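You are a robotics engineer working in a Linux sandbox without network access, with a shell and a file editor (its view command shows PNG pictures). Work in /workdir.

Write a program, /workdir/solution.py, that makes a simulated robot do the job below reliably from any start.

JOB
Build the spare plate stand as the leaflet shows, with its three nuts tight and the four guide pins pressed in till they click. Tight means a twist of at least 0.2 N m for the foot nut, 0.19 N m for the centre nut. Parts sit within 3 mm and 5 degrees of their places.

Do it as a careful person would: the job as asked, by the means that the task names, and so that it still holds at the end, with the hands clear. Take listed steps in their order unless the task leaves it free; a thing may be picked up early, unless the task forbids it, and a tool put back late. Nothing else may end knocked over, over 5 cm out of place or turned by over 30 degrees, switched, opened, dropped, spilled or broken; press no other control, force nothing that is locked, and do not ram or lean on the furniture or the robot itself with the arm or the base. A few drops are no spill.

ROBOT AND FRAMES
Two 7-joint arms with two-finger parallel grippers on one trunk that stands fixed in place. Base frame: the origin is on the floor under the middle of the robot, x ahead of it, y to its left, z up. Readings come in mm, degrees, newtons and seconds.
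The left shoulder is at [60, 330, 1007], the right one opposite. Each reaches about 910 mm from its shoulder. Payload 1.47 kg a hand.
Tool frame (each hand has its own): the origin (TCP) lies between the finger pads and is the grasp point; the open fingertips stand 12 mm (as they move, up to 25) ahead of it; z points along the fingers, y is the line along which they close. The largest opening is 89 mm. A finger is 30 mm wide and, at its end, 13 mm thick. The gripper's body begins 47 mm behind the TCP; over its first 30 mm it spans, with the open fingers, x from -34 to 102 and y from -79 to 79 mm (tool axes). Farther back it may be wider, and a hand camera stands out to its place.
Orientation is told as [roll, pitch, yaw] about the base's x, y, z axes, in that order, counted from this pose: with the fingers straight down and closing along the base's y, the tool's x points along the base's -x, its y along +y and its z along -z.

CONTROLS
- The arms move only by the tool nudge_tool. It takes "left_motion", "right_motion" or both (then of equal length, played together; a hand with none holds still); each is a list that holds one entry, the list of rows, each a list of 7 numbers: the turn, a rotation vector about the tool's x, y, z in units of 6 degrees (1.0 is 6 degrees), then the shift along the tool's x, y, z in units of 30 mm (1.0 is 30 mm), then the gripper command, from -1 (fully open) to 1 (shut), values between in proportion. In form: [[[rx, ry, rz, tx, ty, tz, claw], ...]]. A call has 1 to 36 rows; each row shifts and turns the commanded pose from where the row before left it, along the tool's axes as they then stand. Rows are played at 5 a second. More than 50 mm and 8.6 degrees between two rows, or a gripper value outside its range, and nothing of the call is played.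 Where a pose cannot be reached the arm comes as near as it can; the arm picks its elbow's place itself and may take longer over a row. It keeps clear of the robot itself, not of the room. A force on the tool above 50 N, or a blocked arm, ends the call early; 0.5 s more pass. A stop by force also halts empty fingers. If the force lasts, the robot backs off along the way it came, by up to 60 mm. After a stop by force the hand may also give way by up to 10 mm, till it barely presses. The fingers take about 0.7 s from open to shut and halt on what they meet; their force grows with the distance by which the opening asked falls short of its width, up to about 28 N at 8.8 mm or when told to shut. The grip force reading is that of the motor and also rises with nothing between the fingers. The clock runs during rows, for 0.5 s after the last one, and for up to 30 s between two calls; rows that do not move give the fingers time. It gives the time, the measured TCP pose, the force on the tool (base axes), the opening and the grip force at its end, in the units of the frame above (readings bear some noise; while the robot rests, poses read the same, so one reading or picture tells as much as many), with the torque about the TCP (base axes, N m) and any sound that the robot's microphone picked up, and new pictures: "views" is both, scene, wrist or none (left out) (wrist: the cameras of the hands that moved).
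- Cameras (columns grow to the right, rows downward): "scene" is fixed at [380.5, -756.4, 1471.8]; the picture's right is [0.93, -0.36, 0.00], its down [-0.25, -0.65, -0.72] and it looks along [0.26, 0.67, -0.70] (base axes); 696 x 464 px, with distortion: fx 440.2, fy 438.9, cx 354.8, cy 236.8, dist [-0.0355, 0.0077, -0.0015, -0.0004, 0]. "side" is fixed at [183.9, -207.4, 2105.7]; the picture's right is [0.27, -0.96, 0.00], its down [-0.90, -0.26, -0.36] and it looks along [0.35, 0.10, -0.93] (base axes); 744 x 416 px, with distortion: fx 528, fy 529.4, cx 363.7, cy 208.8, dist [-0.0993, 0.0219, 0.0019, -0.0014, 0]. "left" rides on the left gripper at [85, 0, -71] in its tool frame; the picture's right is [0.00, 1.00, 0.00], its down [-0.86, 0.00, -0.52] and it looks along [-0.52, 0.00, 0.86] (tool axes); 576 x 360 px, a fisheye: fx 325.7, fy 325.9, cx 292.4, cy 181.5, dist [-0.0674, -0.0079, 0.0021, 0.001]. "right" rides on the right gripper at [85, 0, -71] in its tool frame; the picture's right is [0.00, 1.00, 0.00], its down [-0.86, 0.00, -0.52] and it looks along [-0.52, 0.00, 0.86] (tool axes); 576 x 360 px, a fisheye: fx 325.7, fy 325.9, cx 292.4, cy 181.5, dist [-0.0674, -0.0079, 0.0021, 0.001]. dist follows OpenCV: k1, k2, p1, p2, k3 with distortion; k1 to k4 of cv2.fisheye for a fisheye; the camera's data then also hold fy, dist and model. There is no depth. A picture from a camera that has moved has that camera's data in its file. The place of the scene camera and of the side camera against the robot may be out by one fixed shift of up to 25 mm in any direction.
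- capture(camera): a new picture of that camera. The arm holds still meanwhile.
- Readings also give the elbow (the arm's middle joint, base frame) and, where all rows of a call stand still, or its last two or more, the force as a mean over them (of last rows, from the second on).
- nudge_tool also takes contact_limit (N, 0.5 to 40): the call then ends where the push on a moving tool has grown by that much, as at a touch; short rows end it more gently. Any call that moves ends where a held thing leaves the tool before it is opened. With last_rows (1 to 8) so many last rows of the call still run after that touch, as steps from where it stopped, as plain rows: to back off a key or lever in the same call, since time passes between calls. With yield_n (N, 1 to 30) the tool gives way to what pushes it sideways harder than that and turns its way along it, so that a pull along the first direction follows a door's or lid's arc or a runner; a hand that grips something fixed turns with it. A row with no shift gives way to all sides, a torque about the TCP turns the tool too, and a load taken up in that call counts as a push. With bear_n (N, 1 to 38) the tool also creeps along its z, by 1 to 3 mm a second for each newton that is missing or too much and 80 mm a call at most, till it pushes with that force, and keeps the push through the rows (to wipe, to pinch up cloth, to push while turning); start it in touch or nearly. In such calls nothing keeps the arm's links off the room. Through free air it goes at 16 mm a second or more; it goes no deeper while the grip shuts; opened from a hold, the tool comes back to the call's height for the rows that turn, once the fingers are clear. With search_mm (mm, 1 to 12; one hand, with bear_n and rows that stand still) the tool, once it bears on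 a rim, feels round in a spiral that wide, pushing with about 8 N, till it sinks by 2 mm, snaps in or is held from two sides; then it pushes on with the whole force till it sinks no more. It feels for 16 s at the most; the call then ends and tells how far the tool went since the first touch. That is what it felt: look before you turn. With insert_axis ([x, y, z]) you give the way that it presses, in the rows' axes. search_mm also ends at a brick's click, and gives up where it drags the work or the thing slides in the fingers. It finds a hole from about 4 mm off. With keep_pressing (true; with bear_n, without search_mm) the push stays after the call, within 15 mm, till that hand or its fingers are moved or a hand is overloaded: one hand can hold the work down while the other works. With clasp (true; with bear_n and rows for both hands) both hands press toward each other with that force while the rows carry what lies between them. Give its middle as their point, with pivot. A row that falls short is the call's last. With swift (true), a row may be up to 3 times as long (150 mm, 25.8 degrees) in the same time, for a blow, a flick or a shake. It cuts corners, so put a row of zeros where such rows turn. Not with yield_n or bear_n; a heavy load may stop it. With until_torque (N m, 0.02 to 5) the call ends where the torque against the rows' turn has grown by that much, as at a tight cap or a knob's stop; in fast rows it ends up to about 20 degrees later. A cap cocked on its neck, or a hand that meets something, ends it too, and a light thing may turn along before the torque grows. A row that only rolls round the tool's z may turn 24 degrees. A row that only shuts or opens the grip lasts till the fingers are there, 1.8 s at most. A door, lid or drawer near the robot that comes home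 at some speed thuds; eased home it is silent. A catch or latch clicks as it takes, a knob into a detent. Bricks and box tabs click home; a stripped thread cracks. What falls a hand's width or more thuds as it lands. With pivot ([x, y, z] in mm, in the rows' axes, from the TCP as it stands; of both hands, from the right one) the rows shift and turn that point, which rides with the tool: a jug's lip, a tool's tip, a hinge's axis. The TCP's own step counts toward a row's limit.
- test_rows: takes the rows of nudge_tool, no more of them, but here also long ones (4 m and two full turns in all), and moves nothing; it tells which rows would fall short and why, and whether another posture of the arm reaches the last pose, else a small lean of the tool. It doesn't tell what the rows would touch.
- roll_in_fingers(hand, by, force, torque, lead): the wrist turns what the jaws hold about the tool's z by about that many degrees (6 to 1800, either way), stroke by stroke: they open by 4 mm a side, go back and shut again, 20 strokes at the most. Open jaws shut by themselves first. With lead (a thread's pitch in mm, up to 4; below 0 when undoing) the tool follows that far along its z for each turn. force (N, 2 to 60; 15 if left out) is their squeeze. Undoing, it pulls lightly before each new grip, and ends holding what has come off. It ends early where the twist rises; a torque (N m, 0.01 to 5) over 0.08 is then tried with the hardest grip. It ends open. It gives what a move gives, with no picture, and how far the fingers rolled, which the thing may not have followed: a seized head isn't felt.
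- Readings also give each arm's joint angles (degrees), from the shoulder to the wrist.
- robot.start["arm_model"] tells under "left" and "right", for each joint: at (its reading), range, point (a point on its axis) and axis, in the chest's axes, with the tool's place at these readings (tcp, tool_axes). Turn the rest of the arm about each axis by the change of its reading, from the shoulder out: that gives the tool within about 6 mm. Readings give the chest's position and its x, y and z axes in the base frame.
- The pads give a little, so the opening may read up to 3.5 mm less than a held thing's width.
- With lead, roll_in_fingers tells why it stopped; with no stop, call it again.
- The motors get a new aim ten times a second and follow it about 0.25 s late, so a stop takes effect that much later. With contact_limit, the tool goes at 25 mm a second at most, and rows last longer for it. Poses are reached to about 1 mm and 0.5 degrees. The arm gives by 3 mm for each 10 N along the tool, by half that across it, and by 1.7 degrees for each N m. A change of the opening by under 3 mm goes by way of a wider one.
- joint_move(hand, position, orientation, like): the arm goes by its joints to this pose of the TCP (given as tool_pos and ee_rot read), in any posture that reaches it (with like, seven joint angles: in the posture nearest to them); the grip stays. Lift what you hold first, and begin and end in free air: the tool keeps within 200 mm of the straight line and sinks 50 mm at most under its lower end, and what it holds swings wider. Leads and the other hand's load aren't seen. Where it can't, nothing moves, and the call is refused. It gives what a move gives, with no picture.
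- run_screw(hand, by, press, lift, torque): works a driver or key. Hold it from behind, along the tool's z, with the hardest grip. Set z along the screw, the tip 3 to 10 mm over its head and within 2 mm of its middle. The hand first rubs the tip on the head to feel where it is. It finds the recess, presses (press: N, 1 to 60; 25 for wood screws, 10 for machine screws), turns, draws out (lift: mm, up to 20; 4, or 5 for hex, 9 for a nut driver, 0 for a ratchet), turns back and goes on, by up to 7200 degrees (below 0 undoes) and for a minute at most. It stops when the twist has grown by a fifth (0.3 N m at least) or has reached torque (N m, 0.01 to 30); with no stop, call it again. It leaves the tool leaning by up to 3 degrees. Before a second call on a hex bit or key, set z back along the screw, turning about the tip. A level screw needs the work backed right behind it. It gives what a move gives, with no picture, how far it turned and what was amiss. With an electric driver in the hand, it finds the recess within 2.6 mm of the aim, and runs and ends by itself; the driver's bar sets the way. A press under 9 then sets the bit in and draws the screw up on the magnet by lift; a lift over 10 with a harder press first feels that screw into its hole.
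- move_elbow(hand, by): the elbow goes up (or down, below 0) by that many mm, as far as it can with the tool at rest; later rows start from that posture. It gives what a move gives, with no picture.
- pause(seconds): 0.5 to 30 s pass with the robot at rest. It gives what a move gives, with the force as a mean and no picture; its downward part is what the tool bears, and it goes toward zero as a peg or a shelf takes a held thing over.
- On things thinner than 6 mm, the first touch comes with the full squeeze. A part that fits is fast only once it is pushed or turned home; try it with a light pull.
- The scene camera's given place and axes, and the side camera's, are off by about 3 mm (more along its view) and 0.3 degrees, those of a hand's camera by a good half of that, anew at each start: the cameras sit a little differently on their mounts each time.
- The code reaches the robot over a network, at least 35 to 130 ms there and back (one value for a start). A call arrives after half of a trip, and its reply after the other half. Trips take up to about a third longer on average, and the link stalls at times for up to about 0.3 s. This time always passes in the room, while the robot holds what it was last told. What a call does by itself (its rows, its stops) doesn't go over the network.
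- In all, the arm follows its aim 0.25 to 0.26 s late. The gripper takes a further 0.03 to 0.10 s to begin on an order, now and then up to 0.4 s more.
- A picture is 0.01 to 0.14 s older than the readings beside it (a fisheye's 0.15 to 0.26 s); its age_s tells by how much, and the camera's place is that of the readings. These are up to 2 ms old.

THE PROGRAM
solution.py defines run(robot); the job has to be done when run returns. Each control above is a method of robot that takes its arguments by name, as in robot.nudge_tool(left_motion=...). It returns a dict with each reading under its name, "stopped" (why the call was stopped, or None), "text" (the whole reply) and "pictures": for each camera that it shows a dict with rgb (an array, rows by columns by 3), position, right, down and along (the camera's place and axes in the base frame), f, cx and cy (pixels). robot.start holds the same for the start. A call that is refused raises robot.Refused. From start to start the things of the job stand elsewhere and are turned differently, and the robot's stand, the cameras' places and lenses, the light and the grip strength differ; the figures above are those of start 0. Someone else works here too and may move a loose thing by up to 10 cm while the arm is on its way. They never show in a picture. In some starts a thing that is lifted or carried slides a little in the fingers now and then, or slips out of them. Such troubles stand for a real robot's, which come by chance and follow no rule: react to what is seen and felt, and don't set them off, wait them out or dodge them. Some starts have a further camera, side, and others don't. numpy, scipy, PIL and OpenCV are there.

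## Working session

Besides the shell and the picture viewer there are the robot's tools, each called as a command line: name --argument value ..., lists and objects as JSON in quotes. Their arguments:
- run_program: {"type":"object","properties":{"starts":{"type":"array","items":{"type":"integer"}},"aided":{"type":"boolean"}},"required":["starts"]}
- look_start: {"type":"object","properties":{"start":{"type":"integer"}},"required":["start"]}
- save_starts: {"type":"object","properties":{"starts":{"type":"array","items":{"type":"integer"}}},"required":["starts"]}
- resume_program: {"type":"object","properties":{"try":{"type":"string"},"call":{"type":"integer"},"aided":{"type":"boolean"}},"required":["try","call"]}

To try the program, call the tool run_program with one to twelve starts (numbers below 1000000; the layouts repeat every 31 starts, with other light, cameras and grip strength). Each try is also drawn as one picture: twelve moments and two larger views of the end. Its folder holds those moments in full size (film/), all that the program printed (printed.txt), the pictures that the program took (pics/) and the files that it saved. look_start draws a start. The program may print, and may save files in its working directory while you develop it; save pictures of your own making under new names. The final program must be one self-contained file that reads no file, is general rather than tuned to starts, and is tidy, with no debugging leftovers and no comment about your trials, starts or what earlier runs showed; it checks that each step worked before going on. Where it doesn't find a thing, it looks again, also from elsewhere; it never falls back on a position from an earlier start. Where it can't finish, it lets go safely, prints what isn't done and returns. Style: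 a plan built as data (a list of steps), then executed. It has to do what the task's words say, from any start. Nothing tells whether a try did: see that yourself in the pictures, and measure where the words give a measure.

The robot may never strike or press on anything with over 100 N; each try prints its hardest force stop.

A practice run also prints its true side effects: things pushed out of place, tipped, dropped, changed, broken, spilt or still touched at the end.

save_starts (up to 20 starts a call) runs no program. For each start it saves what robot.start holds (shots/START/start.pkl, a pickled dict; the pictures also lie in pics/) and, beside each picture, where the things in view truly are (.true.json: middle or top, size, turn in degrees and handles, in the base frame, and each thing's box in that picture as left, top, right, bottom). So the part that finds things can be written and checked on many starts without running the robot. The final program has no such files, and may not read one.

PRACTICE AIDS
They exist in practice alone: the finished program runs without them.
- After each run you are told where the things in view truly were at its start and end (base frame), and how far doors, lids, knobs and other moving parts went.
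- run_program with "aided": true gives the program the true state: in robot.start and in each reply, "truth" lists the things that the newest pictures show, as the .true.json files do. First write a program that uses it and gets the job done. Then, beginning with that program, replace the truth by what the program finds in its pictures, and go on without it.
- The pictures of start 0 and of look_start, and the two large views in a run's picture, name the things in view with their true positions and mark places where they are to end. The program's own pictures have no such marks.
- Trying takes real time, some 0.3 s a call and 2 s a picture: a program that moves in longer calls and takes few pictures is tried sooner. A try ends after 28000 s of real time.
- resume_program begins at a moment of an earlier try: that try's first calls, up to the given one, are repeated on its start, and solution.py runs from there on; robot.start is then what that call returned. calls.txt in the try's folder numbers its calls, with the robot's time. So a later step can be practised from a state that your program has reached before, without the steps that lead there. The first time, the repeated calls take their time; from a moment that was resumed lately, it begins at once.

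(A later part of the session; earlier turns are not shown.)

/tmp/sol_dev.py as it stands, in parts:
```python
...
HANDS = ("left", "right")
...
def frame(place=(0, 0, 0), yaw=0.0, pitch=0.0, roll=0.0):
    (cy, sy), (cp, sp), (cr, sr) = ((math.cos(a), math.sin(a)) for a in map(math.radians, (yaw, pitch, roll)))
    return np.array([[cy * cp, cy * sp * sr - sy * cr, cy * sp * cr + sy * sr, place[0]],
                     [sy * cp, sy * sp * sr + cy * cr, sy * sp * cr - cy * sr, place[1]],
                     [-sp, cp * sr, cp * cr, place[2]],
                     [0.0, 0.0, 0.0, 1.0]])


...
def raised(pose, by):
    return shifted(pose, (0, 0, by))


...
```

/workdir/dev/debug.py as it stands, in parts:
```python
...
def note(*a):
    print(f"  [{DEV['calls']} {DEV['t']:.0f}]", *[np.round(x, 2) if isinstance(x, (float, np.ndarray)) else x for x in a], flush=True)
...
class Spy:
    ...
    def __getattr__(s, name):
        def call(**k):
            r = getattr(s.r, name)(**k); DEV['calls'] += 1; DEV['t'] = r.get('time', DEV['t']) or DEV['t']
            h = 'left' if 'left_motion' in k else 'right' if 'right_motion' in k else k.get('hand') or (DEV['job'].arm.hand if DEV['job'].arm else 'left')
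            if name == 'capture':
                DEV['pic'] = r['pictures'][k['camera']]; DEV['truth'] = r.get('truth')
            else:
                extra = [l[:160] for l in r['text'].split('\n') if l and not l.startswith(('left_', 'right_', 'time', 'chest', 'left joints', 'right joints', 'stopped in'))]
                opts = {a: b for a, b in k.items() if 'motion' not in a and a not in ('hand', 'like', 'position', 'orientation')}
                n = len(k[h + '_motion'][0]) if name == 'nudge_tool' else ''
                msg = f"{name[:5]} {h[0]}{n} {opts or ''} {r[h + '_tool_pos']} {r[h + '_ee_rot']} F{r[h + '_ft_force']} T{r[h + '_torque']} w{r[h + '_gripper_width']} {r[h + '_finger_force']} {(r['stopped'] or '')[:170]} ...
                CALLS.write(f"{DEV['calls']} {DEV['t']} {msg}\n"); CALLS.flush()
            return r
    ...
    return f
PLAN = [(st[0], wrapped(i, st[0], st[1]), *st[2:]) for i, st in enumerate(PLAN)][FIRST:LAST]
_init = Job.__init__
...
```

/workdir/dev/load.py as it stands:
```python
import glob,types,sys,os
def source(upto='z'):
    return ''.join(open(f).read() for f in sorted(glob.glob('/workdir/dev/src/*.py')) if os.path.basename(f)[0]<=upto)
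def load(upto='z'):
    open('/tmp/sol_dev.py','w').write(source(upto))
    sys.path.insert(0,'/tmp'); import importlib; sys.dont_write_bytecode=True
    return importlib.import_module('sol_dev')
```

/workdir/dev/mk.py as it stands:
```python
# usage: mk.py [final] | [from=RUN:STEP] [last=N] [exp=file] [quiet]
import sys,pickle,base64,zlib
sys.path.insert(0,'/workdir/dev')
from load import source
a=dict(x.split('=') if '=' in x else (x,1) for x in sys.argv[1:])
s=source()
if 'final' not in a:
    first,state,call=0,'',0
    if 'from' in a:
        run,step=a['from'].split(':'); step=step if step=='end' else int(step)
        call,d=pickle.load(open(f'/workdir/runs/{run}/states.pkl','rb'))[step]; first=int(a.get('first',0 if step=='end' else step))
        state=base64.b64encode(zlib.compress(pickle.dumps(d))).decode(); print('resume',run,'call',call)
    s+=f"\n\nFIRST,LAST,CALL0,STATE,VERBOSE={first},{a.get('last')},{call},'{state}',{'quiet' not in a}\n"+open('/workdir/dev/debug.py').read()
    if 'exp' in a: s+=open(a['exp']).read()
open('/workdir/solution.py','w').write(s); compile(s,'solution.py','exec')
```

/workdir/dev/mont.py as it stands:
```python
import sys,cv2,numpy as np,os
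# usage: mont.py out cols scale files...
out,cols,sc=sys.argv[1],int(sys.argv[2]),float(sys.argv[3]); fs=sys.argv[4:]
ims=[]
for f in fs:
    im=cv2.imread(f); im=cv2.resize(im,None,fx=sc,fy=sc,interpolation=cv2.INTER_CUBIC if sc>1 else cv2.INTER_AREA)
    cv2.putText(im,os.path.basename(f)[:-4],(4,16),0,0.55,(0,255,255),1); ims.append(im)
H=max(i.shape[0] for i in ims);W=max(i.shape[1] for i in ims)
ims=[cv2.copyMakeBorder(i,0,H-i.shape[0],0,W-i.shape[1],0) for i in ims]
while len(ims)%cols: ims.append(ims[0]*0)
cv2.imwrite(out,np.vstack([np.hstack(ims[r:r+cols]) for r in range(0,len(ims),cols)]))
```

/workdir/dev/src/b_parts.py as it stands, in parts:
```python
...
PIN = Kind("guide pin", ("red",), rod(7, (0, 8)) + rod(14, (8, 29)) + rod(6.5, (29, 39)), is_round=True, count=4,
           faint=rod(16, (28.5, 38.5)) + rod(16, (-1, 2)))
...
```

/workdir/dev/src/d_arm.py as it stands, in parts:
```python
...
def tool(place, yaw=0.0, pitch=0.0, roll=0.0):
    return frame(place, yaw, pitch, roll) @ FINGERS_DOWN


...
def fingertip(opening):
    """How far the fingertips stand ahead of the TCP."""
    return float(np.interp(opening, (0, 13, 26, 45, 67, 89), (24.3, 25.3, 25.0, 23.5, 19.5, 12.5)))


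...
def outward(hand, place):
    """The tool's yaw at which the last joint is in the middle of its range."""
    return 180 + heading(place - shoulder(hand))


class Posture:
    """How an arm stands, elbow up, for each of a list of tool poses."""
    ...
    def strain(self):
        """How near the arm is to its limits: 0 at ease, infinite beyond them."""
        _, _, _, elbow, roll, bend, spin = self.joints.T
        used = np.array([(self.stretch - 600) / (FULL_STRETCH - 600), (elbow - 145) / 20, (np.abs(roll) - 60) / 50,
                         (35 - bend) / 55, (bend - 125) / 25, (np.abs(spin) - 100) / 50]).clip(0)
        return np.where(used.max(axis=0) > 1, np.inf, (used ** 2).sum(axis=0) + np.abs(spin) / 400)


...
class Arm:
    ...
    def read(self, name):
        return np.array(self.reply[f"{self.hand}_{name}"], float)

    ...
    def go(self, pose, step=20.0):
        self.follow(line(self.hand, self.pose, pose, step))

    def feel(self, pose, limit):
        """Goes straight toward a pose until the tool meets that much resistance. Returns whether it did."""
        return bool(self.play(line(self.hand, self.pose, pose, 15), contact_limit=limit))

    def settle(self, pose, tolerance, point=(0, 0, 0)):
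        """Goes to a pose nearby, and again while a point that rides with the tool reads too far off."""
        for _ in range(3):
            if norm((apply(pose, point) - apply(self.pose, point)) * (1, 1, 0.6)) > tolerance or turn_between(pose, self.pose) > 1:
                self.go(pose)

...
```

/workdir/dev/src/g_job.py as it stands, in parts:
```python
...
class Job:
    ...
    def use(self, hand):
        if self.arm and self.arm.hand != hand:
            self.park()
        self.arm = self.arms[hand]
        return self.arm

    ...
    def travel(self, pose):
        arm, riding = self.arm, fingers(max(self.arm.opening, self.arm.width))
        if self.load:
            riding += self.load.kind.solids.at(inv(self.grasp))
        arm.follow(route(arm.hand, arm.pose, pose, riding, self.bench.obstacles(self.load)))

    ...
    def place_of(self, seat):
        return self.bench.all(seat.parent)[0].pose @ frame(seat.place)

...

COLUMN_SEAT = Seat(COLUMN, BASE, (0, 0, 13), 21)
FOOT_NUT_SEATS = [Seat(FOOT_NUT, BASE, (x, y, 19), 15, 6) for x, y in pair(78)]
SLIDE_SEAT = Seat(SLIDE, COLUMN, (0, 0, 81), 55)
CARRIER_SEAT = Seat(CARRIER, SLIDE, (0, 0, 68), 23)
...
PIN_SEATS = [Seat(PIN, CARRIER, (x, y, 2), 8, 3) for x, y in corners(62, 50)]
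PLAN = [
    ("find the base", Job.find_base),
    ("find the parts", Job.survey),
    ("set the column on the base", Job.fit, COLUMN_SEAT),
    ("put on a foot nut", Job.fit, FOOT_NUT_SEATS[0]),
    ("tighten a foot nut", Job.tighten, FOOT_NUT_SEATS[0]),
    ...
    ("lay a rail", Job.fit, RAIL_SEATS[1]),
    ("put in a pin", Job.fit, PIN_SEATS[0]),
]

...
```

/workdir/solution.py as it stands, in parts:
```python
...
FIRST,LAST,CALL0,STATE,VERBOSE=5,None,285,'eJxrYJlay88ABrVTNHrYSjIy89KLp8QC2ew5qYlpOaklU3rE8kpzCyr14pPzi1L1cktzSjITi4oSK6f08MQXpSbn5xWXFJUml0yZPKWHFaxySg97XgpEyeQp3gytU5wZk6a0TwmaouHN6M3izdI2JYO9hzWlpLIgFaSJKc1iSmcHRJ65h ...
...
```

```bash
cd /workdir && cut -c1-230 runs/016_start14/trace.txt | head -64
```

```text
  [285 0] STEP 5 put on a foot nut
  [285 0] plan fit left foot nut [791.72 196.26 740.     0.     0.     0.  ] lean -25.0 cost 6.59 goal [ 530.08 -152.72  759.  ] cpu 0.34
put on a foot nut: there is no clear path
286 601.1 nudge r2  [509.5, 16.6, 850.8] [0.0, -26.4, 0.8] F[-4.0, -0.5, -1.8] T[0.09, 0.04, -0.12] w88.6 0.0  ['stops so far: 1, the hardest at 50 N']
  [286 601] STEP 5 put on a foot nut
  [286 601] plan fit left foot nut [791.72 196.26 740.     0.     0.     0.  ] lean -25.0 cost 6.59 goal [ 530.08 -152.72  759.  ] cpu 0.34
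287 608.7 nudge r32  [399.8, -449.2, 1080.3] [0.2, 0.0, 179.8] F[0.3, 0.2, 0.2] T[-0.04, 0.01, 0.0] w88.6 0.1  ['stops so far: 1, the hardest at 50 N']
288 614.2 nudge l24  [788.3, 200.1, 830.6] [-0.1, -25.0, -60.0] F[0.8, -0.6, -1.2] T[-0.01, -0.01, -0.03] w39.9 0.0  ['stops so far: 1, the hardest at 50 N']
289 615.3 pause l {'seconds': 0.5} [788.8, 200.1, 830.6] [0.0, -25.0, -60.0] F[0.3, -0.4, -0.3] T[0.02, 0.03, -0.02] w39.9 0.0  ['stops so far: 1, the hardest at 50 N']
  [290 615] plan fit left foot nut [813.92 274.67 740.     0.     0.     0.  ] lean -25.0 cost 6.74 goal [ 530.08 -152.72  759.  ] cpu 0.27
291 617.5 nudge l4  [812.4, 276.5, 831.7] [-0.2, -25.0, -45.1] F[0.2, -0.1, -0.1] T[-0.04, 0.03, 0.02] w39.9 0.2  ['stops so far: 1, the hardest at 50 N']
292 618.6 pause l {'seconds': 0.5} [812.4, 276.2, 832.0] [-0.1, -25.0, -45.2] F[-0.9, 0.2, -0.7] T[0.0, -0.02, 0.05] w39.9 0.2  ['stops so far: 1, the hardest at 50 N']
  [293 619] fit approach fit foot nut [813.86 274.58 740.     0.     0.     0.  ] change [-0.06 -0.09  0.    0.    0.    0.  ] sup 0.85
294 621.4 nudge l3 {'contact_limit': 8} [811.3, 277.9, 802.1] [-0.1, -25.1, -44.7] F[0.0, -0.3, -0.7] T[-0.06, -0.01, 0.01] w39.9 0.1  ['stops so far: 1, the hardest at 50 N']
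295 623.2 nudge l2 {'contact_limit': 8} [810.1, 276.9, 774.8] [0.2, -24.9, -45.2] F[0.5, -0.2, 0.5] T[0.0, 0.01, 0.01] w39.9 0.1  ['stops so far: 1, the hardest at 50 N']
296 624.0 nudge l1  [811.7, 276.1, 772.3] [0.2, -24.9, -45.2] F[0.8, 0.0, 0.7] T[0.0, 0.02, 0.0] w39.9 0.1  ['stops so far: 1, the hardest at 50 N']
297 624.7 nudge l1  [811.2, 277.9, 771.0] [-0.3, -25.1, -44.9] F[0.1, -0.6, 0.5] T[0.03, 0.02, 0.0] w39.9 0.0  ['stops so far: 1, the hardest at 50 N']
298 625.9 nudge l1  [811.3, 277.8, 771.2] [-0.3, -25.1, -44.9] F[-0.2, -0.3, 0.3] T[-0.01, 0.02, 0.02] w27.4 28.1  ['stops so far: 1, the hardest at 50 N']
299 627.0 pause l {'seconds': 0.5} [811.3, 277.8, 771.2] [-0.3, -25.1, -44.9] F[0.0, -0.5, 0.5] T[0.0, -0.02, 0.01] w27.4 28.0  ['stops so far: 1, the hardest at 50 N']
  [300 627] load foot nut [814.06 275.53 740.35   0.15   0.31  -0.08] change [-0.14  0.49 -0.48 -0.12  0.42  0.12] sup 1.0 mid [814.1  275.51 748.35] ([813.0, 276.0, 748.0], -86.0, 0)
301 628.7 nudge l3  [811.6, 278.9, 794.5] [-0.3, -25.1, -44.9] F[-0.1, 0.5, -0.5] T[-0.02, 0.01, 0.0] w27.4 27.8  ['stops so far: 1, the hardest at 50 N']
302 637.5 nudge l36  [490.5, -97.8, 945.4] [-0.2, -25.7, 89.2] F[-0.4, -0.2, 0.7] T[0.01, 0.01, -0.03] w27.4 27.8  ['stops so far: 1, the hardest at 50 N']
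303 639.8 nudge l8  [531.3, -157.1, 826.6] [-0.5, -25.6, 60.6] F[-0.6, 0.0, 0.0] T[0.0, 0.02, -0.01] w27.4 27.8  ['stops so far: 1, the hardest at 50 N']
304 640.9 pause l {'seconds': 0.5} [531.0, -157.4, 827.0] [-0.5, -25.6, 60.6] F[0.3, -1.0, -0.3] T[-0.01, 0.02, 0.02] w27.4 27.6  ['stops so far: 1, the hardest at 50 N']
  [305 641] load foot nut [ 532.57 -154.36  796.19   -0.21    0.09  105.24] change [ 0.36 -0.12 -0.19 -0.04  0.1   0.11] sup 0.91 mid [ 532.54 -154.36  804.19] ([533.0, -155.0, 804.0], 19.0, 0)
306 642.5 nudge l1  [528.3, -155.1, 813.5] [0.0, -25.5, 59.9] F[0.3, -0.7, 0.0] T[-0.01, -0.03, 0.03] w27.4 28.0  ['stops so far: 1, the hardest at 50 N']
307 643.5 pause l {'seconds': 0.5} [528.2, -155.4, 813.6] [0.0, -25.5, 59.9] F[0.1, -0.1, 0.0] T[0.0, -0.02, 0.01] w27.4 27.5  ['stops so far: 1, the hardest at 50 N']
  [308 644] load foot nut [ 530.07 -152.01  782.67    0.04   -0.3   104.69] change [-0.4  -0.3   0.33  0.03 -0.2   0.06] sup 0.91 mid [ 530.09 -152.05  790.67] ([530.0, -153.0, 790.0], 18.0, 0)
309 644.9 nudge l1  [528.7, -156.4, 809.4] [-0.5, -25.2, 60.1] F[-0.6, 0.4, -0.2] T[-0.01, 0.04, 0.01] w27.4 27.7  ['stops so far: 1, the hardest at 50 N']
310 645.7 nudge l1  [527.7, -155.1, 807.7] [0.2, -25.6, 60.3] F[-0.3, 1.1, -0.3] T[0.0, -0.02, -0.02] w27.4 27.7  ['stops so far: 1, the hardest at 50 N']
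311 646.5 nudge l1  [528.2, -156.6, 809.8] [-0.5, -25.1, 60.0] F[0.0, 0.1, 0.9] T[-0.01, 0.03, 0.0] w27.4 28.5  ['stops so far: 1, the hardest at 50 N']
  [311 646] error [ 0.1  -0.81 19.84]
312 647.8 nudge l1 {'contact_limit': 8} [528.8, -156.8, 805.0] [-0.6, -25.2, 60.6] F[-0.3, -0.3, -0.1] T[0.0, -0.05, 0.03] w27.4 28.5 stopped in row 1 (left hand): the force on the tool changed by as much as was asked; the command
  [312 648] height 15.05
313 648.7 nudge l1  [527.5, -155.9, 814.6] [-0.1, -25.1, 59.9] F[-0.5, -0.2, -0.3] T[0.01, 0.0, -0.02] w27.4 27.9  ['stops so far: 1, the hardest at 50 N']
314 649.8 pause l {'seconds': 0.5} [527.5, -155.9, 814.4] [-0.1, -25.1, 59.8] F[0.6, 0.5, -0.1] T[0.0, 0.0, -0.01] w27.4 27.8  ['stops so far: 1, the hardest at 50 N']
  [315 650] load foot nut [ 529.72 -152.28  783.18   -1.19   -1.35  104.57] change [-0.42 -0.13  0.49  0.04 -2.01 -0.02] sup 0.93 mid [ 529.61 -152.51  791.17] ([529.0, -153.0, 791.0], 18.0, 2)
316 651.2 nudge l1  [528.2, -155.8, 809.2] [-0.4, -23.6, 60.5] F[-0.6, 0.0, -0.2] T[0.0, 0.02, -0.01] w27.4 28.2  ['stops so far: 1, the hardest at 50 N']
  [316 651] error [ 0.03 -0.23 18.88]
317 652.3 nudge l1 {'contact_limit': 8} [528.0, -155.8, 805.1] [-0.1, -23.5, 59.9] F[0.0, -0.2, 0.4] T[-0.02, -0.02, 0.04] w27.4 27.9 stopped in row 1 (left hand): the force on the tool changed by as much as was asked; the command
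  [317 652] height 14.77
318 653.0 nudge l1  [528.8, -154.3, 814.7] [0.0, -23.1, 60.4] F[-0.2, 0.0, -0.3] T[-0.03, -0.01, -0.03] w27.4 27.8  ['stops so far: 1, the hardest at 50 N']
319 654.1 pause l {'seconds': 0.5} [529.0, -154.1, 815.3] [-0.1, -23.1, 60.4] F[0.6, 0.1, 0.6] T[0.02, -0.03, -0.01] w27.4 27.8  ['stops so far: 1, the hardest at 50 N']
  [320 654] load foot nut [ 530.79 -151.33  783.84   -0.22   -0.25  105.21] change [-0.09 -0.09  0.15  0.06 -0.54 -0.09] sup 0.93 mid [ 530.77 -151.37  791.84] ([530.0, -153.0, 792.0], 18.0, 1)
321 655.6 nudge l1  [529.6, -155.4, 809.8] [-0.2, -23.0, 59.9] F[1.0, 0.5, 0.1] T[-0.01, 0.0, 0.01] w27.4 28.0  ['stops so far: 1, the hardest at 50 N']
  [321 656] error [ 1.35  0.   19.34]
322 656.8 nudge l1 {'contact_limit': 8} [529.2, -155.2, 805.2] [-0.2, -23.0, 59.9] F[0.2, -0.3, 0.7] T[-0.03, 0.0, 0.01] w27.4 27.6 stopped in row 1 (left hand): the force on the tool changed by as much as was asked; the commanded
  [322 657] height 14.74
323 657.5 nudge l1  [527.8, -155.2, 813.8] [-0.3, -22.5, 60.5] F[-0.7, 0.3, 0.5] T[-0.02, 0.03, -0.01] w27.4 28.6  ['stops so far: 1, the hardest at 50 N']
324 658.6 pause l {'seconds': 0.5} [527.9, -155.2, 813.7] [-0.2, -22.5, 60.5] F[0.4, 0.3, 0.7] T[0.0, 0.04, 0.02] w27.4 27.8  ['stops so far: 1, the hardest at 50 N']
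  [325 659] load foot nut [ 529.49 -152.81  782.13   -0.09    0.06  105.31] change [ 0.13  0.03  0.04  0.02 -0.29 -0.04] sup 0.96 mid [ 529.48 -152.81  790.13] ([529.0, -154.0, 790.0], 18.0, 1)
326 660.0 nudge l1  [527.2, -154.8, 809.4] [-0.3, -22.5, 60.0] F[0.2, 0.7, 0.9] T[-0.02, 0.01, 0.03] w27.4 28.4  ['stops so far: 1, the hardest at 50 N']
  [326 660] error [-1.22  0.26 18.83]
327 661.2 nudge l1 {'contact_limit': 8} [527.3, -155.9, 805.4] [0.2, -22.3, 59.8] F[-0.4, -0.4, 1.1] T[-0.02, 0.0, 0.02] w27.4 28.6 stopped in row 1 (left hand): the force on the tool changed by as much as was asked; the commanded
  [327 661] height 14.81
328 662.0 nudge l1  [528.4, -154.5, 813.0] [-0.2, -22.9, 59.9] F[0.5, 0.8, -0.9] T[0.01, -0.01, 0.01] w27.4 27.6  ['stops so far: 1, the hardest at 50 N']
329 663.1 pause l {'seconds': 0.5} [528.2, -154.9, 813.5] [-0.3, -22.9, 60.0] F[0.2, 0.2, -0.7] T[0.0, 0.0, -0.01] w27.4 28.3  ['stops so far: 1, the hardest at 50 N']
  [330 663] load foot nut [ 530.33 -151.98  782.32   -0.88   -0.46  104.83] change [-0.62 -0.12 -0.14  0.07 -0.53 -0.09] sup 0.9 mid [ 530.23 -152.07  790.31] ([530.0, -153.0, 790.0], 18.0, 1)
331 664.4 nudge l1  [527.9, -153.8, 809.4] [0.1, -21.8, 59.8] F[0.7, -0.1, 0.1] T[0.05, -0.01, 0.02] w27.4 27.5  ['stops so far: 1, the hardest at 50 N']
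  [331 664] error [-0.52  1.42 19.15]
332 665.8 nudge l1 {'contact_limit': 8} [529.1, -155.0, 805.1] [0.0, -21.8, 60.4] F[0.1, -0.7, 0.1] T[-0.02, 0.03, 0.02] w27.4 27.7 stopped in row 1 (left hand): the force on the tool changed by as much as was asked; the commanded
  [332 666] height 14.85
333 666.5 nudge l1  [527.1, -153.3, 814.9] [0.1, -21.8, 59.8] F[-0.4, 0.4, 0.2] T[0.0, -0.03, -0.01] w27.4 28.0  ['stops so far: 1, the hardest at 50 N']
334 667.6 pause l {'seconds': 0.5} [527.3, -153.3, 814.7] [0.1, -21.8, 59.9] F[0.4, -0.2, -1.0] T[0.0, -0.02, 0.0] w27.4 28.0  ['stops so far: 1, the hardest at 50 N']
```

```bash
cd /workdir && ls; ls -la /tmp/*.png | head -30; ls runs/003_start6 runs/003_start6/pics | head -40
```

```text
dev
pics
runs
shots
solution.py
start0
tt.py
-rw-r--r-- 1 agent agent 1580918 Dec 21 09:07 /tmp/a.png
-rw-r--r-- 1 agent agent 1573758 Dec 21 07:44 /tmp/b.png
-rw-r--r-- 1 agent agent 2293184 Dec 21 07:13 /tmp/c.png
-rw-r--r-- 1 agent agent 3266501 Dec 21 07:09 /tmp/m0.png
-rw-r--r-- 1 agent agent 3235579 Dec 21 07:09 /tmp/m1.png
-rw-r--r-- 1 agent agent 3201163 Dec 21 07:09 /tmp/m2.png
-rw-r--r-- 1 agent agent 1426289 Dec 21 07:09 /tmp/m3.png
runs/003_start6:
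calls.txt
film
film.png
log.pkl
pics
printed.txt
solution.py

runs/003_start6/pics:
000_left.json
000_left.png
000_right.json
000_right.png
000_scene.json
000_scene.png
000_side.json
000_side.png
002_right.json
002_right.png
004_right.json
004_right.png
007_right.json
007_right.png
009_right.json
009_right.png
011_right.json
011_right.png
015_right.json
015_right.png
017_right.json
017_right.png
020_right.json
020_right.png
022_right.json
022_right.png
024_right.json
024_right.png
027_right.json
027_right.png
```

```bash
cd /workdir && python dev/mont.py /tmp/a.png 4 0.55 runs/003_start6/pics/0{02,04,07,09,11,15,17,20,22,24,27}_right.png; ls runs/003_start6/pics | tail -12; ls pics | head
```

```text
033_left.json
033_left.png
035_left.json
035_left.png
039_left.json
039_left.png
041_left.json
041_left.png
046_left.json
046_left.png
051_left.json
051_left.png
```

View /tmp/a.png

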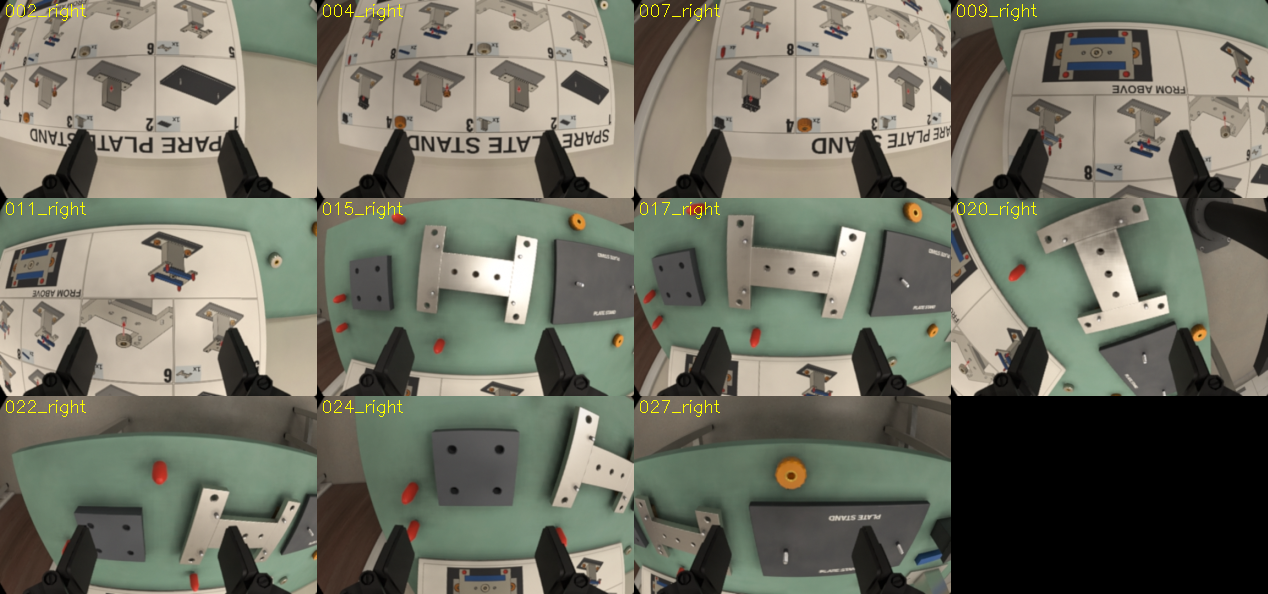

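```bash
cd /workdir && python - <<'EOF'
def sub(f,a,b):
    s=open(f).read(); assert s.count(a)==1,(f,a,s.count(a)); open(f,'w').write(s.replace(a,b))
f='dev/src/g_job.py'
sub(f,'''    ("put in a pin", Job.fit, PIN_SEATS[0]),
''','''    *(step for seat in PIN_SEATS for step in (("put in a pin", Job.fit, seat), ("press a pin home", Job.press, seat))),
''')
sub(f,'''

COLUMN_SEAT''','''
    def press(self, seat):
        pin, place = self.seated[seat], self.place_of(seat)
        top = place[:3, 3] + (0, 0, PIN.height + fingertip(0))
        hand, pose = min(((hand, tool(top, outward(hand, top))) for hand in HANDS), key=lambda way: Posture(*way).strain[0] - (self.arm.hand == way[0]))
        pose = pose @ frame((0, 5, 0))
        arm = self.use(hand)
        arm.opening = 0
        self.travel(raised(pose, 20))
        arm.settle(raised(pose, 10), 1)
        for limit in (5, 10, 15, 20, 25, 30, 35):
            arm.feel(raised(pose, -8), limit)
            note("press", limit, (arm.pose - pose)[:3, 3], arm.force, arm.reply["text"][-200:].split("\\n")[-1])
            if "click" in arm.reply["text"]:
                note(arm.reply["text"], list(arm.reply))
                break
            arm.go(raised(arm.pose, 3))
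        arm.go(raised(pose, 25))
        pin.pose = place


COLUMN_SEAT''')
sub('dev/debug.py','''for i, st in enumerate(PLAN)][FIRST:LAST]''','''for i, st in enumerate(PLAN) if i not in SKIP and FIRST <= i < (LAST or 99)]''')
sub('dev/debug.py','''\'right joints', 'stopped in'))]''','''\'right joints', 'stopped in', 'stops so far'))]''')
sub('dev/debug.py','''{(r['stopped'] or '')[:170]}''','''{(r['stopped'] or '').replace('stopped in ', 'STOP ').replace(' hand', '').replace('the force on the tool changed by as much as was asked', 'contact').replace('; the commanded pose is now the measured one', '')[:170]}''')
sub('dev/mk.py','''s+=f"\\n\\nFIRST''','''s+=f"\\n\\nSKIP=[{a.get('skip','')}]\\nFIRST''')
EOF
python dev/mk.py quiet skip=3,4,5,6; cat > dev/tr.sh <<'EOF'
#!/bin/bash
# tr.sh RUN FROMSTEP [TOSTEP] : compact trace
awk -v a="STEP $2 " -v b="STEP $3 " 'index($0,a){p=1} index($0,b){if(p)exit} p' /workdir/runs/$1/trace.txt | sed -E "s/\{'seconds': 0.5\} //; s/\{'contact_limit': ([0-9]+)\}/c\1/; s/\{'until_torque': ([0-9.]+)\}/u/; s/ +/ /g; s/\[ /[/g; s/, / /g; s/nudge //" | cut -c1-${W:-200}
EOF
chmod +x dev/tr.sh
```

```text
(no output)
```

run_program --starts '[14,11,16]' --aided true

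```text
start 14: the program ran to its end; ended at 409 s after 198 calls; force stops 0; side effects: ps nut is still touched; picture: runs/017_start14/film.png
truly, at the start (base frame, mm): stand column middle [734.0, 87.0, 808.0], turned -4.0 degrees; stand slide middle [574.0, 202.0, 785.0], turned 108.0 degrees; nest carrier middle [495.0, -324.0, 760.0], turned -85.0 degrees; nest rail middle [431.0, 143.0, 748.0], turned 106.0 degrees; nest rail middle [678.0, 340.0, 748.0], turned -2.0 degrees; foot nut middle [599.0, -306.0, 748.0], turned 14.0 degrees; foot nut middle [791.0, 197.0, 748.0], turned -79.0 degrees; centre nut middle [523.0, 102.0, 746.0], turned -154.0 degrees; guide pin middle [456.0, -539.0, 759.0], turned -127.0 degrees; guide pin middle [608.0, -468.0, 759.0], turned 89.0 degrees; guide pin middle [439.0, -199.0, 759.0], turned 62.0 degrees; guide pin middle [612.0, -378.0, 759.0], turned -98.0 degrees; stand base middle [530.0, -75.0, 757.0], turned -90.0 degrees; wooden rest middle [495.0, -324.0, 746.0], turned -85.0 degrees; parts holder middle [530.0, -480.0, 748.0], turned -90.0 degrees; leaflet middle [784.0, -365.0, 873.0], turned -90.0 degrees
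truly, at the end (base frame, mm): stand column middle [530.0, -75.0, 821.0], turned -90.0 degrees; stand slide middle [530.0, -76.0, 880.0], turned 89.0 degrees; nest carrier middle [530.0, -76.0, 912.0], turned 89.0 degrees; nest rail middle [431.0, 143.0, 748.0], turned 106.0 degrees; nest rail middle [678.0, 340.0, 748.0], turned -2.0 degrees; foot nut middle [599.0, -306.0, 748.0], turned 14.0 degrees; foot nut middle [791.0, 197.0, 748.0], turned -79.0 degrees; centre nut middle [530.0, -76.0, 920.0], turned 172.0 degrees; guide pin middle [456.0, -539.0, 759.0], turned -127.0 degrees; guide pin middle [608.0, -468.0, 759.0], turned 89.0 degrees; guide pin middle [439.0, -199.0, 759.0], turned 62.0 degrees; guide pin middle [612.0, -378.0, 759.0], turned -98.0 degrees; stand base middle [530.0, -75.0, 757.0], turned -90.0 degrees; wooden rest middle [494.0, -324.0, 746.0], turned -85.0 degrees; parts holder middle [530.0, -480.0, 748.0], turned -90.0 degrees; leaflet middle [784.0, -365.0, 873.0], turned -90.0 degrees
) else _run)(Spy(robot))
    ~~~~~~~~~~~~~~~~~~~~~~~~~~~~~~~~~~~~~~~~~~~~~~~~~~~^^^^^^^^^^^^
  File "solution.py", line 1307, in run
    action(job, *details)
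    ~~~~~~^^^^^^^^^^^^^^^
  File "solution.py", line 1396, in f
    action(job, *d)
    ~~~~~~^^^^^^^^^
  File "solution.py", line 1251, in tighten
    back = [arm.pose] + sweep(here, first, 8)[1:] * (firm < 3)
                        ~~~~~~~~~~~~~~~~~~~~~~~~~~^~~~~~~~~~~~
TypeError: can't multiply sequence by non-int of type 'numpy.bool'

END call 198 t 409 real 647 cpu 39

start 11: the program ran to its end; ended at 191 s after 103 calls; force stops 0; side effects: none; picture: runs/017_start11/film.png
truly, at the start (base frame, mm): stand column middle [683.0, 257.0, 808.0], turned -88.0 degrees; stand slide middle [619.0, 70.0, 785.0], turned -138.0 degrees; nest carrier middle [516.0, -220.0, 756.0], turned -4.0 degrees; nest rail middle [432.0, 333.0, 748.0], turned -60.0 degrees; nest rail middle [550.0, 318.0, 748.0], turned 159.0 degrees; foot nut middle [762.0, -1.0, 748.0], turned -162.0 degrees; foot nut middle [526.0, 249.0, 748.0], turned 165.0 degrees; centre nut middle [440.0, 232.0, 746.0], turned 48.0 degrees; guide pin middle [527.0, -498.0, 759.0], turned 42.0 degrees; guide pin middle [571.0, -62.0, 759.0], turned -157.0 degrees; guide pin middle [383.0, -342.0, 759.0], turned 49.0 degrees; guide pin middle [393.0, -399.0, 759.0], turned -58.0 degrees; tin lid middle [380.0, 638.0, 757.0], turned -90.0 degrees; stand base middle [480.0, 25.0, 757.0], turned -90.0 degrees; wooden rest middle [493.0, -225.0, 746.0], turned -75.0 degrees; steriliser tin middle [380.0, 852.0, 758.0], turned -90.0 degrees
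truly, at the end (base frame, mm): stand column middle [481.0, 24.0, 821.0], turned -90.0 degrees; stand slide middle [481.0, 24.0, 879.0], turned 90.0 degrees; nest carrier middle [516.0, -220.0, 756.0], turned -4.0 degrees; nest rail middle [432.0, 333.0, 748.0], turned -60.0 degrees; nest rail middle [550.0, 318.0, 748.0], turned 159.0 degrees; foot nut middle [762.0, -1.0, 748.0], turned -162.0 degrees; foot nut middle [526.0, 249.0, 748.0], turned 165.0 degrees; centre nut middle [440.0, 232.0, 746.0], turned 48.0 degrees; guide pin middle [527.0, -498.0, 759.0], turned 42.0 degrees; guide pin middle [571.0, -62.0, 759.0], turned -157.0 degrees; guide pin middle [383.0, -342.0, 759.0], turned 49.0 degrees; guide pin middle [393.0, -399.0, 759.0], turned -58.0 degrees; stand base middle [480.0, 25.0, 757.0], turned -90.0 degrees; parts holder middle [480.0, -380.0, 748.0], turned -90.0 degrees; wooden rest middle [493.0, -225.0, 746.0], turned -75.0 degrees
lay the carrier on the slide: no carrier can be reached
lay the carrier on the slide: no carrier can be reached
lay the carrier on the slide: no carrier can be reached
END call 103 t 191 real 252 cpu 52

start 16: the program ran to its end; ended at 458 s after 236 calls; force stops 0; side effects: ps nut is still touched; picture: runs/017_start16/film.png
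truly, at the start (base frame, mm): stand column middle [675.0, 238.0, 808.0], turned -3.0 degrees; stand slide middle [716.0, 26.0, 785.0], turned -11.0 degrees; nest carrier middle [557.0, -340.0, 760.0], turned -89.0 degrees; nest rail middle [545.0, 306.0, 748.0], turned -177.0 degrees; nest rail middle [542.0, 117.0, 748.0], turned 96.0 degrees; foot nut middle [634.0, 109.0, 748.0], turned -36.0 degrees; foot nut middle [653.0, -331.0, 748.0], turned -68.0 degrees; centre nut middle [830.0, -41.0, 746.0], turned 35.0 degrees; guide pin middle [479.0, -230.0, 759.0], turned -74.0 degrees; guide pin middle [561.0, -644.0, 759.0], turned -49.0 degrees; guide pin middle [662.0, -506.0, 759.0], turned 44.0 degrees; guide pin middle [481.0, -475.0, 759.0], turned 72.0 degrees; wooden rest middle [557.0, -340.0, 746.0], turned -89.0 degrees; stand base middle [580.0, -125.0, 757.0], turned -90.0 degrees; tin lid middle [480.0, 488.0, 757.0], turned -90.0 degrees
truly, at the end (base frame, mm): stand column middle [580.0, -125.0, 821.0], turned -91.0 degrees; stand slide middle [581.0, -125.0, 880.0], turned -91.0 degrees; nest carrier middle [581.0, -125.0, 912.0], turned 88.0 degrees; nest rail middle [545.0, 306.0, 748.0], turned -177.0 degrees; nest rail middle [542.0, 117.0, 748.0], turned 96.0 degrees; foot nut middle [634.0, 109.0, 748.0], turned -36.0 degrees; foot nut middle [653.0, -331.0, 748.0], turned -68.0 degrees; centre nut middle [581.0, -125.0, 920.0], turned 15.0 degrees; guide pin middle [479.0, -230.0, 759.0], turned -74.0 degrees; guide pin middle [561.0, -644.0, 759.0], turned -49.0 degrees; guide pin middle [662.0, -506.0, 759.0], turned 44.0 degrees; guide pin middle [481.0, -475.0, 759.0], turned 72.0 degrees; stand base middle [580.0, -125.0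, 757.0], turned -90.0 degrees; wooden rest middle [558.0, -340.0, 746.0], turned -89.0 degrees; tin lid middle [480.0, 488.0, 757.0], turned -90.0 degrees; leaflet middle [806.0, -388.0, 873.0], turned -90.0 degrees
) else _run)(Spy(robot))
    ~~~~~~~~~~~~~~~~~~~~~~~~~~~~~~~~~~~~~~~~~~~~~~~~~~~^^^^^^^^^^^^
  File "solution.py", line 1307, in run
    action(job, *details)
    ~~~~~~^^^^^^^^^^^^^^^
  File "solution.py", line 1396, in f
    action(job, *d)
    ~~~~~~^^^^^^^^^
  File "solution.py", line 1251, in tighten
    back = [arm.pose] + sweep(here, first, 8)[1:] * (firm < 3)
                        ~~~~~~~~~~~~~~~~~~~~~~~~~~^~~~~~~~~~~~
TypeError: can't multiply sequence by non-int of type 'numpy.bool'

END call 236 t 458 real 698 cpu 42
```

```bash
cd /workdir && dev/tr.sh 017_start14 7 10 | grep -v "pause" ; dev/tr.sh 017_start14 10 11 | tail -32 | head -20 | cut -c1-130;  grep twists runs/017_start1[46]/trace.txt
```

```text
 [73 127] STEP 7 put the slide in the column
 [73 127] plan fit left slide [574.44 202.4 740. 0. 0. 108.1 ] lean 0.0 cost 3.21 goal [530.62 -75.3 833.96] cpu 0.13
74 130.7 l11 [573.9 202.4 881.3] [0.3 -0.2 108.2] F[0.0 -0.9 -0.3] T[-0.03 0.02 -0.01] w54.4 0.0 
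 [76 132] fit approach fit slide [573.86 203.1 740. 0. 0. 108.28] change [-0.58 0.7 0. 0. 0. 0.18] sup 0.78
77 133.9 l3 c8 [574.5 203.8 850.3] [-0.1 0.1 108.2] F[0.2 0.0 -0.5] T[0.01 -0.02 0.02] w54.9 0.0 
78 135.5 l2 c8 [573.0 203.4 824.9] [0.0 0.2 108.2] F[0.1 -0.5 0.0] T[-0.02 -0.04 0.02] w54.9 0.1 
79 136.3 l1 [574.0 203.0 821.8] [0.0 -0.5 108.2] F[-0.3 0.1 0.3] T[-0.02 -0.01 -0.02] w54.9 0.1 
80 137.8 l1 [573.9 203.1 821.8] [0.0 -0.5 108.2] F[0.3 0.5 0.6] T[0.01 0.04 0.01] w43.0 27.6 
 [82 139] load slide [573.26 205.02 738.8 -0.04 -0.93 108.27] change [-1.3 0.01 2.35 0.04 -0.43 -0.07] sup 0.85 mid [573.46 204.32 784.3 ] ([574.0 202.0 786.0] 108.0 0)
83 140.8 l3 [573.7 203.3 846.3] [0.0 -0.5 108.2] F[-0.3 1.1 -2.5] T[0.0 0.0 -0.03] w43.0 28.1 
84 144.3 l14 [531.4 -77.4 992.6] [-0.1 0.7 90.3] F[0.7 0.0 -2.9] T[0.01 -0.06 -0.01] w43.0 27.6 
 [86 145] load slide [531.72 -76.71 906.23 -0.13 -0.06 90.28] change [-0.5 -0.08 3.84 -0.01 -0.43 0.09] sup 0.79 mid [531.62 -76.76 951.73] ([532.0 -79.0 953.0] 90.0 1)
 [86 145] fit set_in take_aim column [530.53 -75.22 752.97 0. -0.01 90.13] change [-0.09 0.07 0.01 -0. -0. 0. ] sup 0.91
87 146.9 l1 [531.2 -76.0 985.2] [-0.1 0.8 90.3] F[0.1 0.7 -1.7] T[-0.03 -0.03 0.02] w43.0 27.9 
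 [89 148] load slide [531.24 -75.14 898.16 -0.08 -0.05 90.26] change [-0.17 0.18 -0.13 -0.05 0.01 0.02] sup 0.79 mid [531.18 -75.18 943.66] ([531.0 -78.0 945.0] 90.0 1)
 [89 148] fit set_in take_aim column [530.55 -74.95 752.99 -0. -0.01 90.13] change [0.02 0.27 0.02 -0. -0. 0. ] sup 0.98
90 149.7 l1 [531.4 -75.0 981.5] [0.2 0.7 89.9] F[0.3 -0.2 -1.9] T[-0.02 -0.02 -0.01] w43.0 28.3 
91 150.6 l1 [530.6 -76.0 979.4] [-0.2 0.8 90.4] F[-0.1 0.8 -2.0] T[-0.01 0.01 0.0] w43.0 27.7 
 [91 151] error [0.24 -0.28 58.66]
92 151.6 l1 c8 [530.8 -73.6 971.8] [0.0 0.8 90.3] F[0.9 2.7 1.8] T[0.03 0.06 0.0] w43.0 27.4 
 [92 152] height 51.06
93 152.7 l4 c10 [530.4 -73.7 969.7] [0.0 0.5 90.2] F[-0.3 1.3 -3.5] T[0.13 -0.02 -0.01] w43.0 27.9 STOP row 1 (left): contact; the commanded pose now lies on the row's line as far along as the tool go
 [93 153] height 48.97
94 155.3 l4 c10 [529.8 -74.5 919.4] [0.1 0.6 89.7] F[-1.2 2.1 -0.3] T[0.22 0.01 0.02] w43.0 27.8 
 [94 155] height -1.33
95 156.3 l1 [529.6 -74.5 918.7] [0.3 1.0 89.7] F[-0.3 0.0 0.7] T[0.01 0.01 -0.01] w54.8 0.1 
96 157.7 l4 [529.5 -75.5 993.7] [0.2 1.0 89.7] F[-0.5 0.4 -0.4] T[0.02 0.0 -0.04] w54.8 0.1 
 [98 159] fit carry_out set_in slide [529.96 -74.72 833.95 -0. -0. 89.78] change [-0.59 0.24 -0.04 -0. -0. -0.36] sup 0.85
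 [98 159] STEP 8 lay the carrier on the slide
 [98 159] plan fit right carrier [494.68 -323.68 751.6 -0.17 -0.02 94.93] lean 0.0 cost 2.95 goal [529.96 -74.72 901.95] cpu 0.06
99 163.4 l19 [397.2 450.2 1080.7] [0.0 0.3 -179.8] F[-0.5 -0.3 0.3] T[0.02 -0.01 -0.01] w88.6 0.1 
100 168.0 r19 [493.7 -320.7 836.5] [-0.1 0.2 95.1] F[-0.2 0.2 -0.1] T[0.0 -0.02 0.02] w60.2 0.0 
 [102 169] fit approach fit carrier [494.73 -323.4 750.12 0.05 -0.29 94.95] change [0.06 0.29 -1.48 0.25 0.25 0.01] sup 0.93
103 171.2 r3 c8 [493.6 -325.4 804.6] [0.1 -0.4 95.1] F[0.5 0.5 -0.1] T[0.0 -0.02 0.01] w60.2 0.1 
104 172.8 r2 c8 [494.6 -325.1 779.2] [0.1 -0.4 94.7] F[0.9 0.2 -0.6] T[0.0 -0.02 0.0] w60.2 0.0 
105 173.6 r1 [493.8 -323.5 774.5] [0.1 -0.4 95.2] F[0.1 0.6 0.0] T[0.02 0.02 -0.02] w60.2 0.1 
106 175.1 r1 [494.2 -323.7 774.9] [0.1 -0.4 95.2] F[-0.3 0.3 0.0] T[-0.02 -0.01 -0.01] w47.9 28.2 
 [108 176] load carrier [494.23 -323.5 750.56 0.16 -0.52 94.89] change [0.3 0.52 -0.62 -0.06 -0.12 0.31] sup 0.79 mid [494.26 -323.57 759.06] ([494.0 -324.0 760.0] -85.0 0)
109 178.0 r3 [494.9 -323.6 799.8] [0.1 -0.4 95.2] F[0.5 -0.3 -3.0] T[-0.01 -0.01 -0.03] w47.9 27.5 
110 185.0 r31 [528.7 -75.0 970.1] [0.2 0.0 -90.0] F[0.8 -0.3 -2.8] T[0.03 0.04 0.01] w47.9 27.9 
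 [112 186] load carrier [529.28 -74. 946.61 0.06 0.31 -90.27] change [0.42 -0.59 -0.64 0.2 0.43 -0.04] sup 0.86 mid [529.27 -74.05 955.11] ([529.0 -74.0 956.0] 90.0 0)
 [112 186] fit set_in take_aim slide [529.96 -74.72 833.95 -0. -0. 89.78] change [0. 0. -0. 0. 0. 0.] sup 0.0
113 187.6 r1 [529.5 -77.1 957.5] [0.0 -0.5 -90.0] F[-0.2 -0.7 -3.9] T[-0.02 0.0 0.02] w47.9 27.9 
 [115 189] load carrier [530.07 -75.94 933.53 -0.08 -0.11 -90.32] change [0.33 -0.07 0.67 0.04 -0.02 0.05] sup 0.84 mid [530.08 -75.93 942.03] ([530.0 -76.0 943.0] 90.0 0)
 [115 189] fit set_in take_aim slide [529.96 -74.72 833.95 -0. -0. 89.78] change [0. 0. -0. 0. 0. 0.] sup 0.0
116 190.3 r1 [529.3 -75.6 953.6] [0.0 -0.4 -90.0] F[-0.1 -0.5 -3.7] T[0.02 0.03 0.01] w47.9 27.8 
 [116 190] error [-0.23 0.37 27.28]
117 191.3 r1 c8 [528.9 -75.2 942.5] [0.2 0.0 -90.0] F[0.1 -1.0 -3.2] T[0.02 0.0 0.01] w47.9 28.1 
 [117 191] height 16.18
118 192.6 r2 c10 [529.4 -75.4 926.1] [0.2 -0.1 -90.1] F[1.2 -1.8 3.4] T[-0.03 0.16 -0.01] w47.9 27.9 
 [118 193] height -0.22
119 194.0 r1 [529.2 -75.4 926.1] [0.1 -0.1 -90.0] F[-1.3 1.2 -0.8] T[0.0 0.02 0.01] w59.7 0.2 
120 195.2 r3 [528.6 -75.8 965.4] [0.2 -0.1 -90.1] F[0.1 -0.3 -0.4] T[0.03 0.0 0.02] w59.7 0.0 
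 [122 196] fit carry_out set_in carrier [529.72 -74.58 901.82 0. -0. -90.26] change [-0.23 0.13 -0.13 -0. -0. -0.04] sup 0.83
 [122 196] STEP 9 put on the centre nut
 [122 196] plan fit right centre nut [523.51 102. 740. 0. 0. 0. ] lean 0.0 cost 3.38 goal [529.96 -74.72 911.95] cpu 0.57
123 199.9 r11 [524.2 102.5 826.4] [0.2 -0.2 -134.7] F[0.4 0.3 0.3] T[-0.03 0.01 -0.02] w38.1 0.1 
 [125 201] fit approach fit centre nut [523.47 102.88 740. 0. 0. 0. ] change [-0.04 0.88 0. 0. 0. 0. ] sup 0.95
126 203.0 r2 c8 [522.2 102.2 797.6] [-0.1 0.2 -135.2] F[-1.6 0.8 0.4] T[0.01 -0.05 0.05] w37.6 0.0 
127 204.6 r2 c8 [523.6 102.1 773.2] [0.0 0.3 -135.2] F[0.6 0.0 -0.4] T[0.0 -0.01 -0.01] w37.6 0.0 
128 205.4 r1 [523.2 102.9 768.1] [0.2 -0.2 -134.7] F[0.1 0.5 0.3] T[-0.01 -0.02 -0.02] w37.6 0.0 
129 206.5 r1 [523.0 103.0 768.2] [0.2 -0.2 -134.7] F[0.4 -0.9 -0.2] T[0.02 -0.01 0.0] w25.7 28.3 
 [131 208] load centre nut [523.68 103.6 740.07 0.05 -0.26 0.3 ] change [0.33 -0.18 0.13 0.05 0.42 -0. ] sup 0.94 mid [523.65 103.6 746.57] ([523.0 103.0 747.0] -154.0 0)
132 209.3 r3 [521.6 103.5 792.8] [0.1 -0.2 -134.7] F[-0.4 0.4 -0.3] T[0.02 0.01 0.03] w25.7 27.4 
133 212.3 r11 [530.7 -72.4 975.9] [0.1 -0.7 -150.5] F[-0.4 0.6 -0.2] T[0.01 -0.01 -0.02] w25.7 27.9 
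 [135 213] load centre nut [529.83 -72.67 947.36 -0.91 0.85 -15.41] change [-1.46 0.03 0.92 0.01 -0.97 0. ] sup 0.88 mid [529.95 -72.6 953.86] ([530.0 -73.0 955.0] -169.0 1)
 [135 213] fit set_in take_aim slide [529.46 -74.84 833.97 -0. -0. 89.68] change [-0.49 -0.12 0.02 0. -0. -0.1 ] sup 0.84
136 214.7 r1 [529.9 -76.1 963.3] [-0.1 0.9 -150.4] F[-0.2 -0.2 0.1] T[-0.01 -0.02 0.0] w25.7 27.5 
 [138 216] load centre nut [529.08 -76.37 933.31 0.19 0.01 -15.35] change [-0.5 0.14 0.42 -0.02 -0.13 -0.04] sup 0.88 mid [529.08 -76.39 939.81] ([529.0 -76.0 941.0] -169.0 1)
 [138 216] fit set_in take_aim slide [529.5 -75.07 833.97 -0. -0. 89.55] change [0.04 -0.23 -0. 0. 0. -0.13] sup 0.95
139 217.1 r1 [530.0 -75.1 958.7] [-0.1 0.8 -150.4] F[0.5 0.1 0.1] T[-0.03 0.04 0.0] w25.7 28.0 
 [139 217] error [-0.02 -0.2 17.24]
140 218.1 r1 c8 [529.7 -74.8 947.3] [0.2 0.4 -150.4] F[0.2 0.6 1.0] T[-0.01 0.03 0.02] w25.2 27.9 
 [140 218] height 5.85
141 219.1 r1 [529.7 -74.8 947.3] [0.2 0.4 -150.4] F[0.6 0.1 0.6] T[0.01 -0.05 0.0] w38.3 0.1 
142 220.1 r2 [529.4 -76.4 979.8] [0.2 0.5 -150.4] F[1.0 -0.6 -0.9] T[-0.01 0.03 0.01] w38.3 0.1 
 [144 221] fit carry_out set_in centre nut [529.23 -75.28 917.02 0. -0. -15.45] change [-0.27 -0.21 0.05 -0. 0. -0. ] sup 0.85
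182 386.4 l17 u [529.1 -73.7 942.6] [-0.1 -0.1 79.3] F[1.3 -0.2 0.9] T[-0.04 -0.11 0.07] w25.2 27.7 
183 390.3 l16 [528.5 -75.9 943.2] [-0.1 -0.1 -161.2] F[-0.2 -0.8 -0.9] T[0.03 0.0 0.01] w38.5 0.1 
184 394.5 l17 u [529.8 -75.1 942.5] [-0.2 0.1 79.3] F[-0.9 -0.1 -0.3] T[-0.03 0.0 0.1] w25.8 27.9 
185 398.5 l16 [529.8 -74.6 943.8] [-0.1 -0.1 -160.8] F[-0.9 -0.5 0.7] T[0.0 0.0 -0.01] w37.9 0.1 
186 399.4 l1 [530.0 -74.5 943.9] [0.0 -0.1 -160.8] F[1.1 0.0 0.1] T[-0.03 0.01 0.05] w25.9 28.3 
187 400.2 l1 [529.5 -74.7 943.8] [0.0 0.0 -165.5] F[2.1 -0.3 1.2] T[0.05 -0.07 0.08] w25.6 28.2 
188 401.0 l1 [528.9 -74.8 943.6] [-0.2 0.1 -170.9] F[-1.2 2.7 4.5] T[0.03 0.0 0.09] w25.0 27.9 
189 401.8 l1 [529.3 -74.7 943.3] [-0.1 -0.1 -175.5] F[-1.6 4.1 4.6] T[0.11 0.0 0.26] w25.0 27.6 
190 402.5 l1 [529.6 -74.7 943.1] [0.0 0.0 179.1] F[-1.9 3.7 4.2] T[0.06 0.05 0.21] w25.6 27.5 
191 403.3 l1 [529.9 -75.2 942.7] [0.0 0.2 174.1] F[-1.9 4.6 5.4] T[0.09 0.07 0.13] w26.0 28.1 
192 404.2 l1 [529.7 -75.2 942.2] [0.0 0.1 169.3] F[-0.8 3.8 4.5] T[0.16 -0.02 0.06] w26.0 27.7 
193 404.9 l1 [530.0 -75.1 942.0] [0.2 -0.1 163.8] F[-1.0 3.9 2.9] T[0.08 0.01 0.04] w25.6 28.0 
194 405.7 l1 [529.7 -75.2 941.9] [-0.2 -0.3 159.5] F[-0.7 3.5 0.6] T[0.06 -0.01 0.09] w25.2 28.0 
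195 406.5 l1 [529.5 -74.9 941.9] [0.1 -0.2 154.6] F[0.9 3.7 -0.3] T[0.1 0.01 0.27] w25.2 27.7 
196 407.2 l1 [529.2 -74.7 942.0] [0.0 0.3 149.0] F[-0.6 3.7 -0.9] T[0.12 0.04 0.19] w25.4 28.2 
197 408.2 l1 [529.7 -75.4 942.5] [-0.1 -0.1 144.0] F[-0.8 3.3 -1.7] T[0.08 0.02 0.17] w26.1 27.9 
198 409.0 l1 [529.6 -75.6 943.0] [0.2 0.2 139.1] F[1.2 1.7 -3.4] T[0.11 -0.04 0.16] w26.1 27.9 
 [198 409] twists [0.08 0.09 0.26 0.21 0.13 0.06 0.04 0.09 0.27 0.19 0.17 0.16]
) else _run)(Spy(robot))
 ~~~~~~~~~~~~~~~~~~~~~~~~~~~~~~~~~~~~~~~~~~~~~~~~~~~^^^^^^^^^^^^
runs/017_start14/trace.txt:  [198 409] twists [0.08 0.09 0.26 0.21 0.13 0.06 0.04 0.09 0.27 0.19 0.17 0.16]
runs/017_start16/trace.txt:  [236 458] twists [0.23 0.13 0.03 0.08 0.29 0.24 0.12 0.1  0.05 0.13 0.25 0.22]
```

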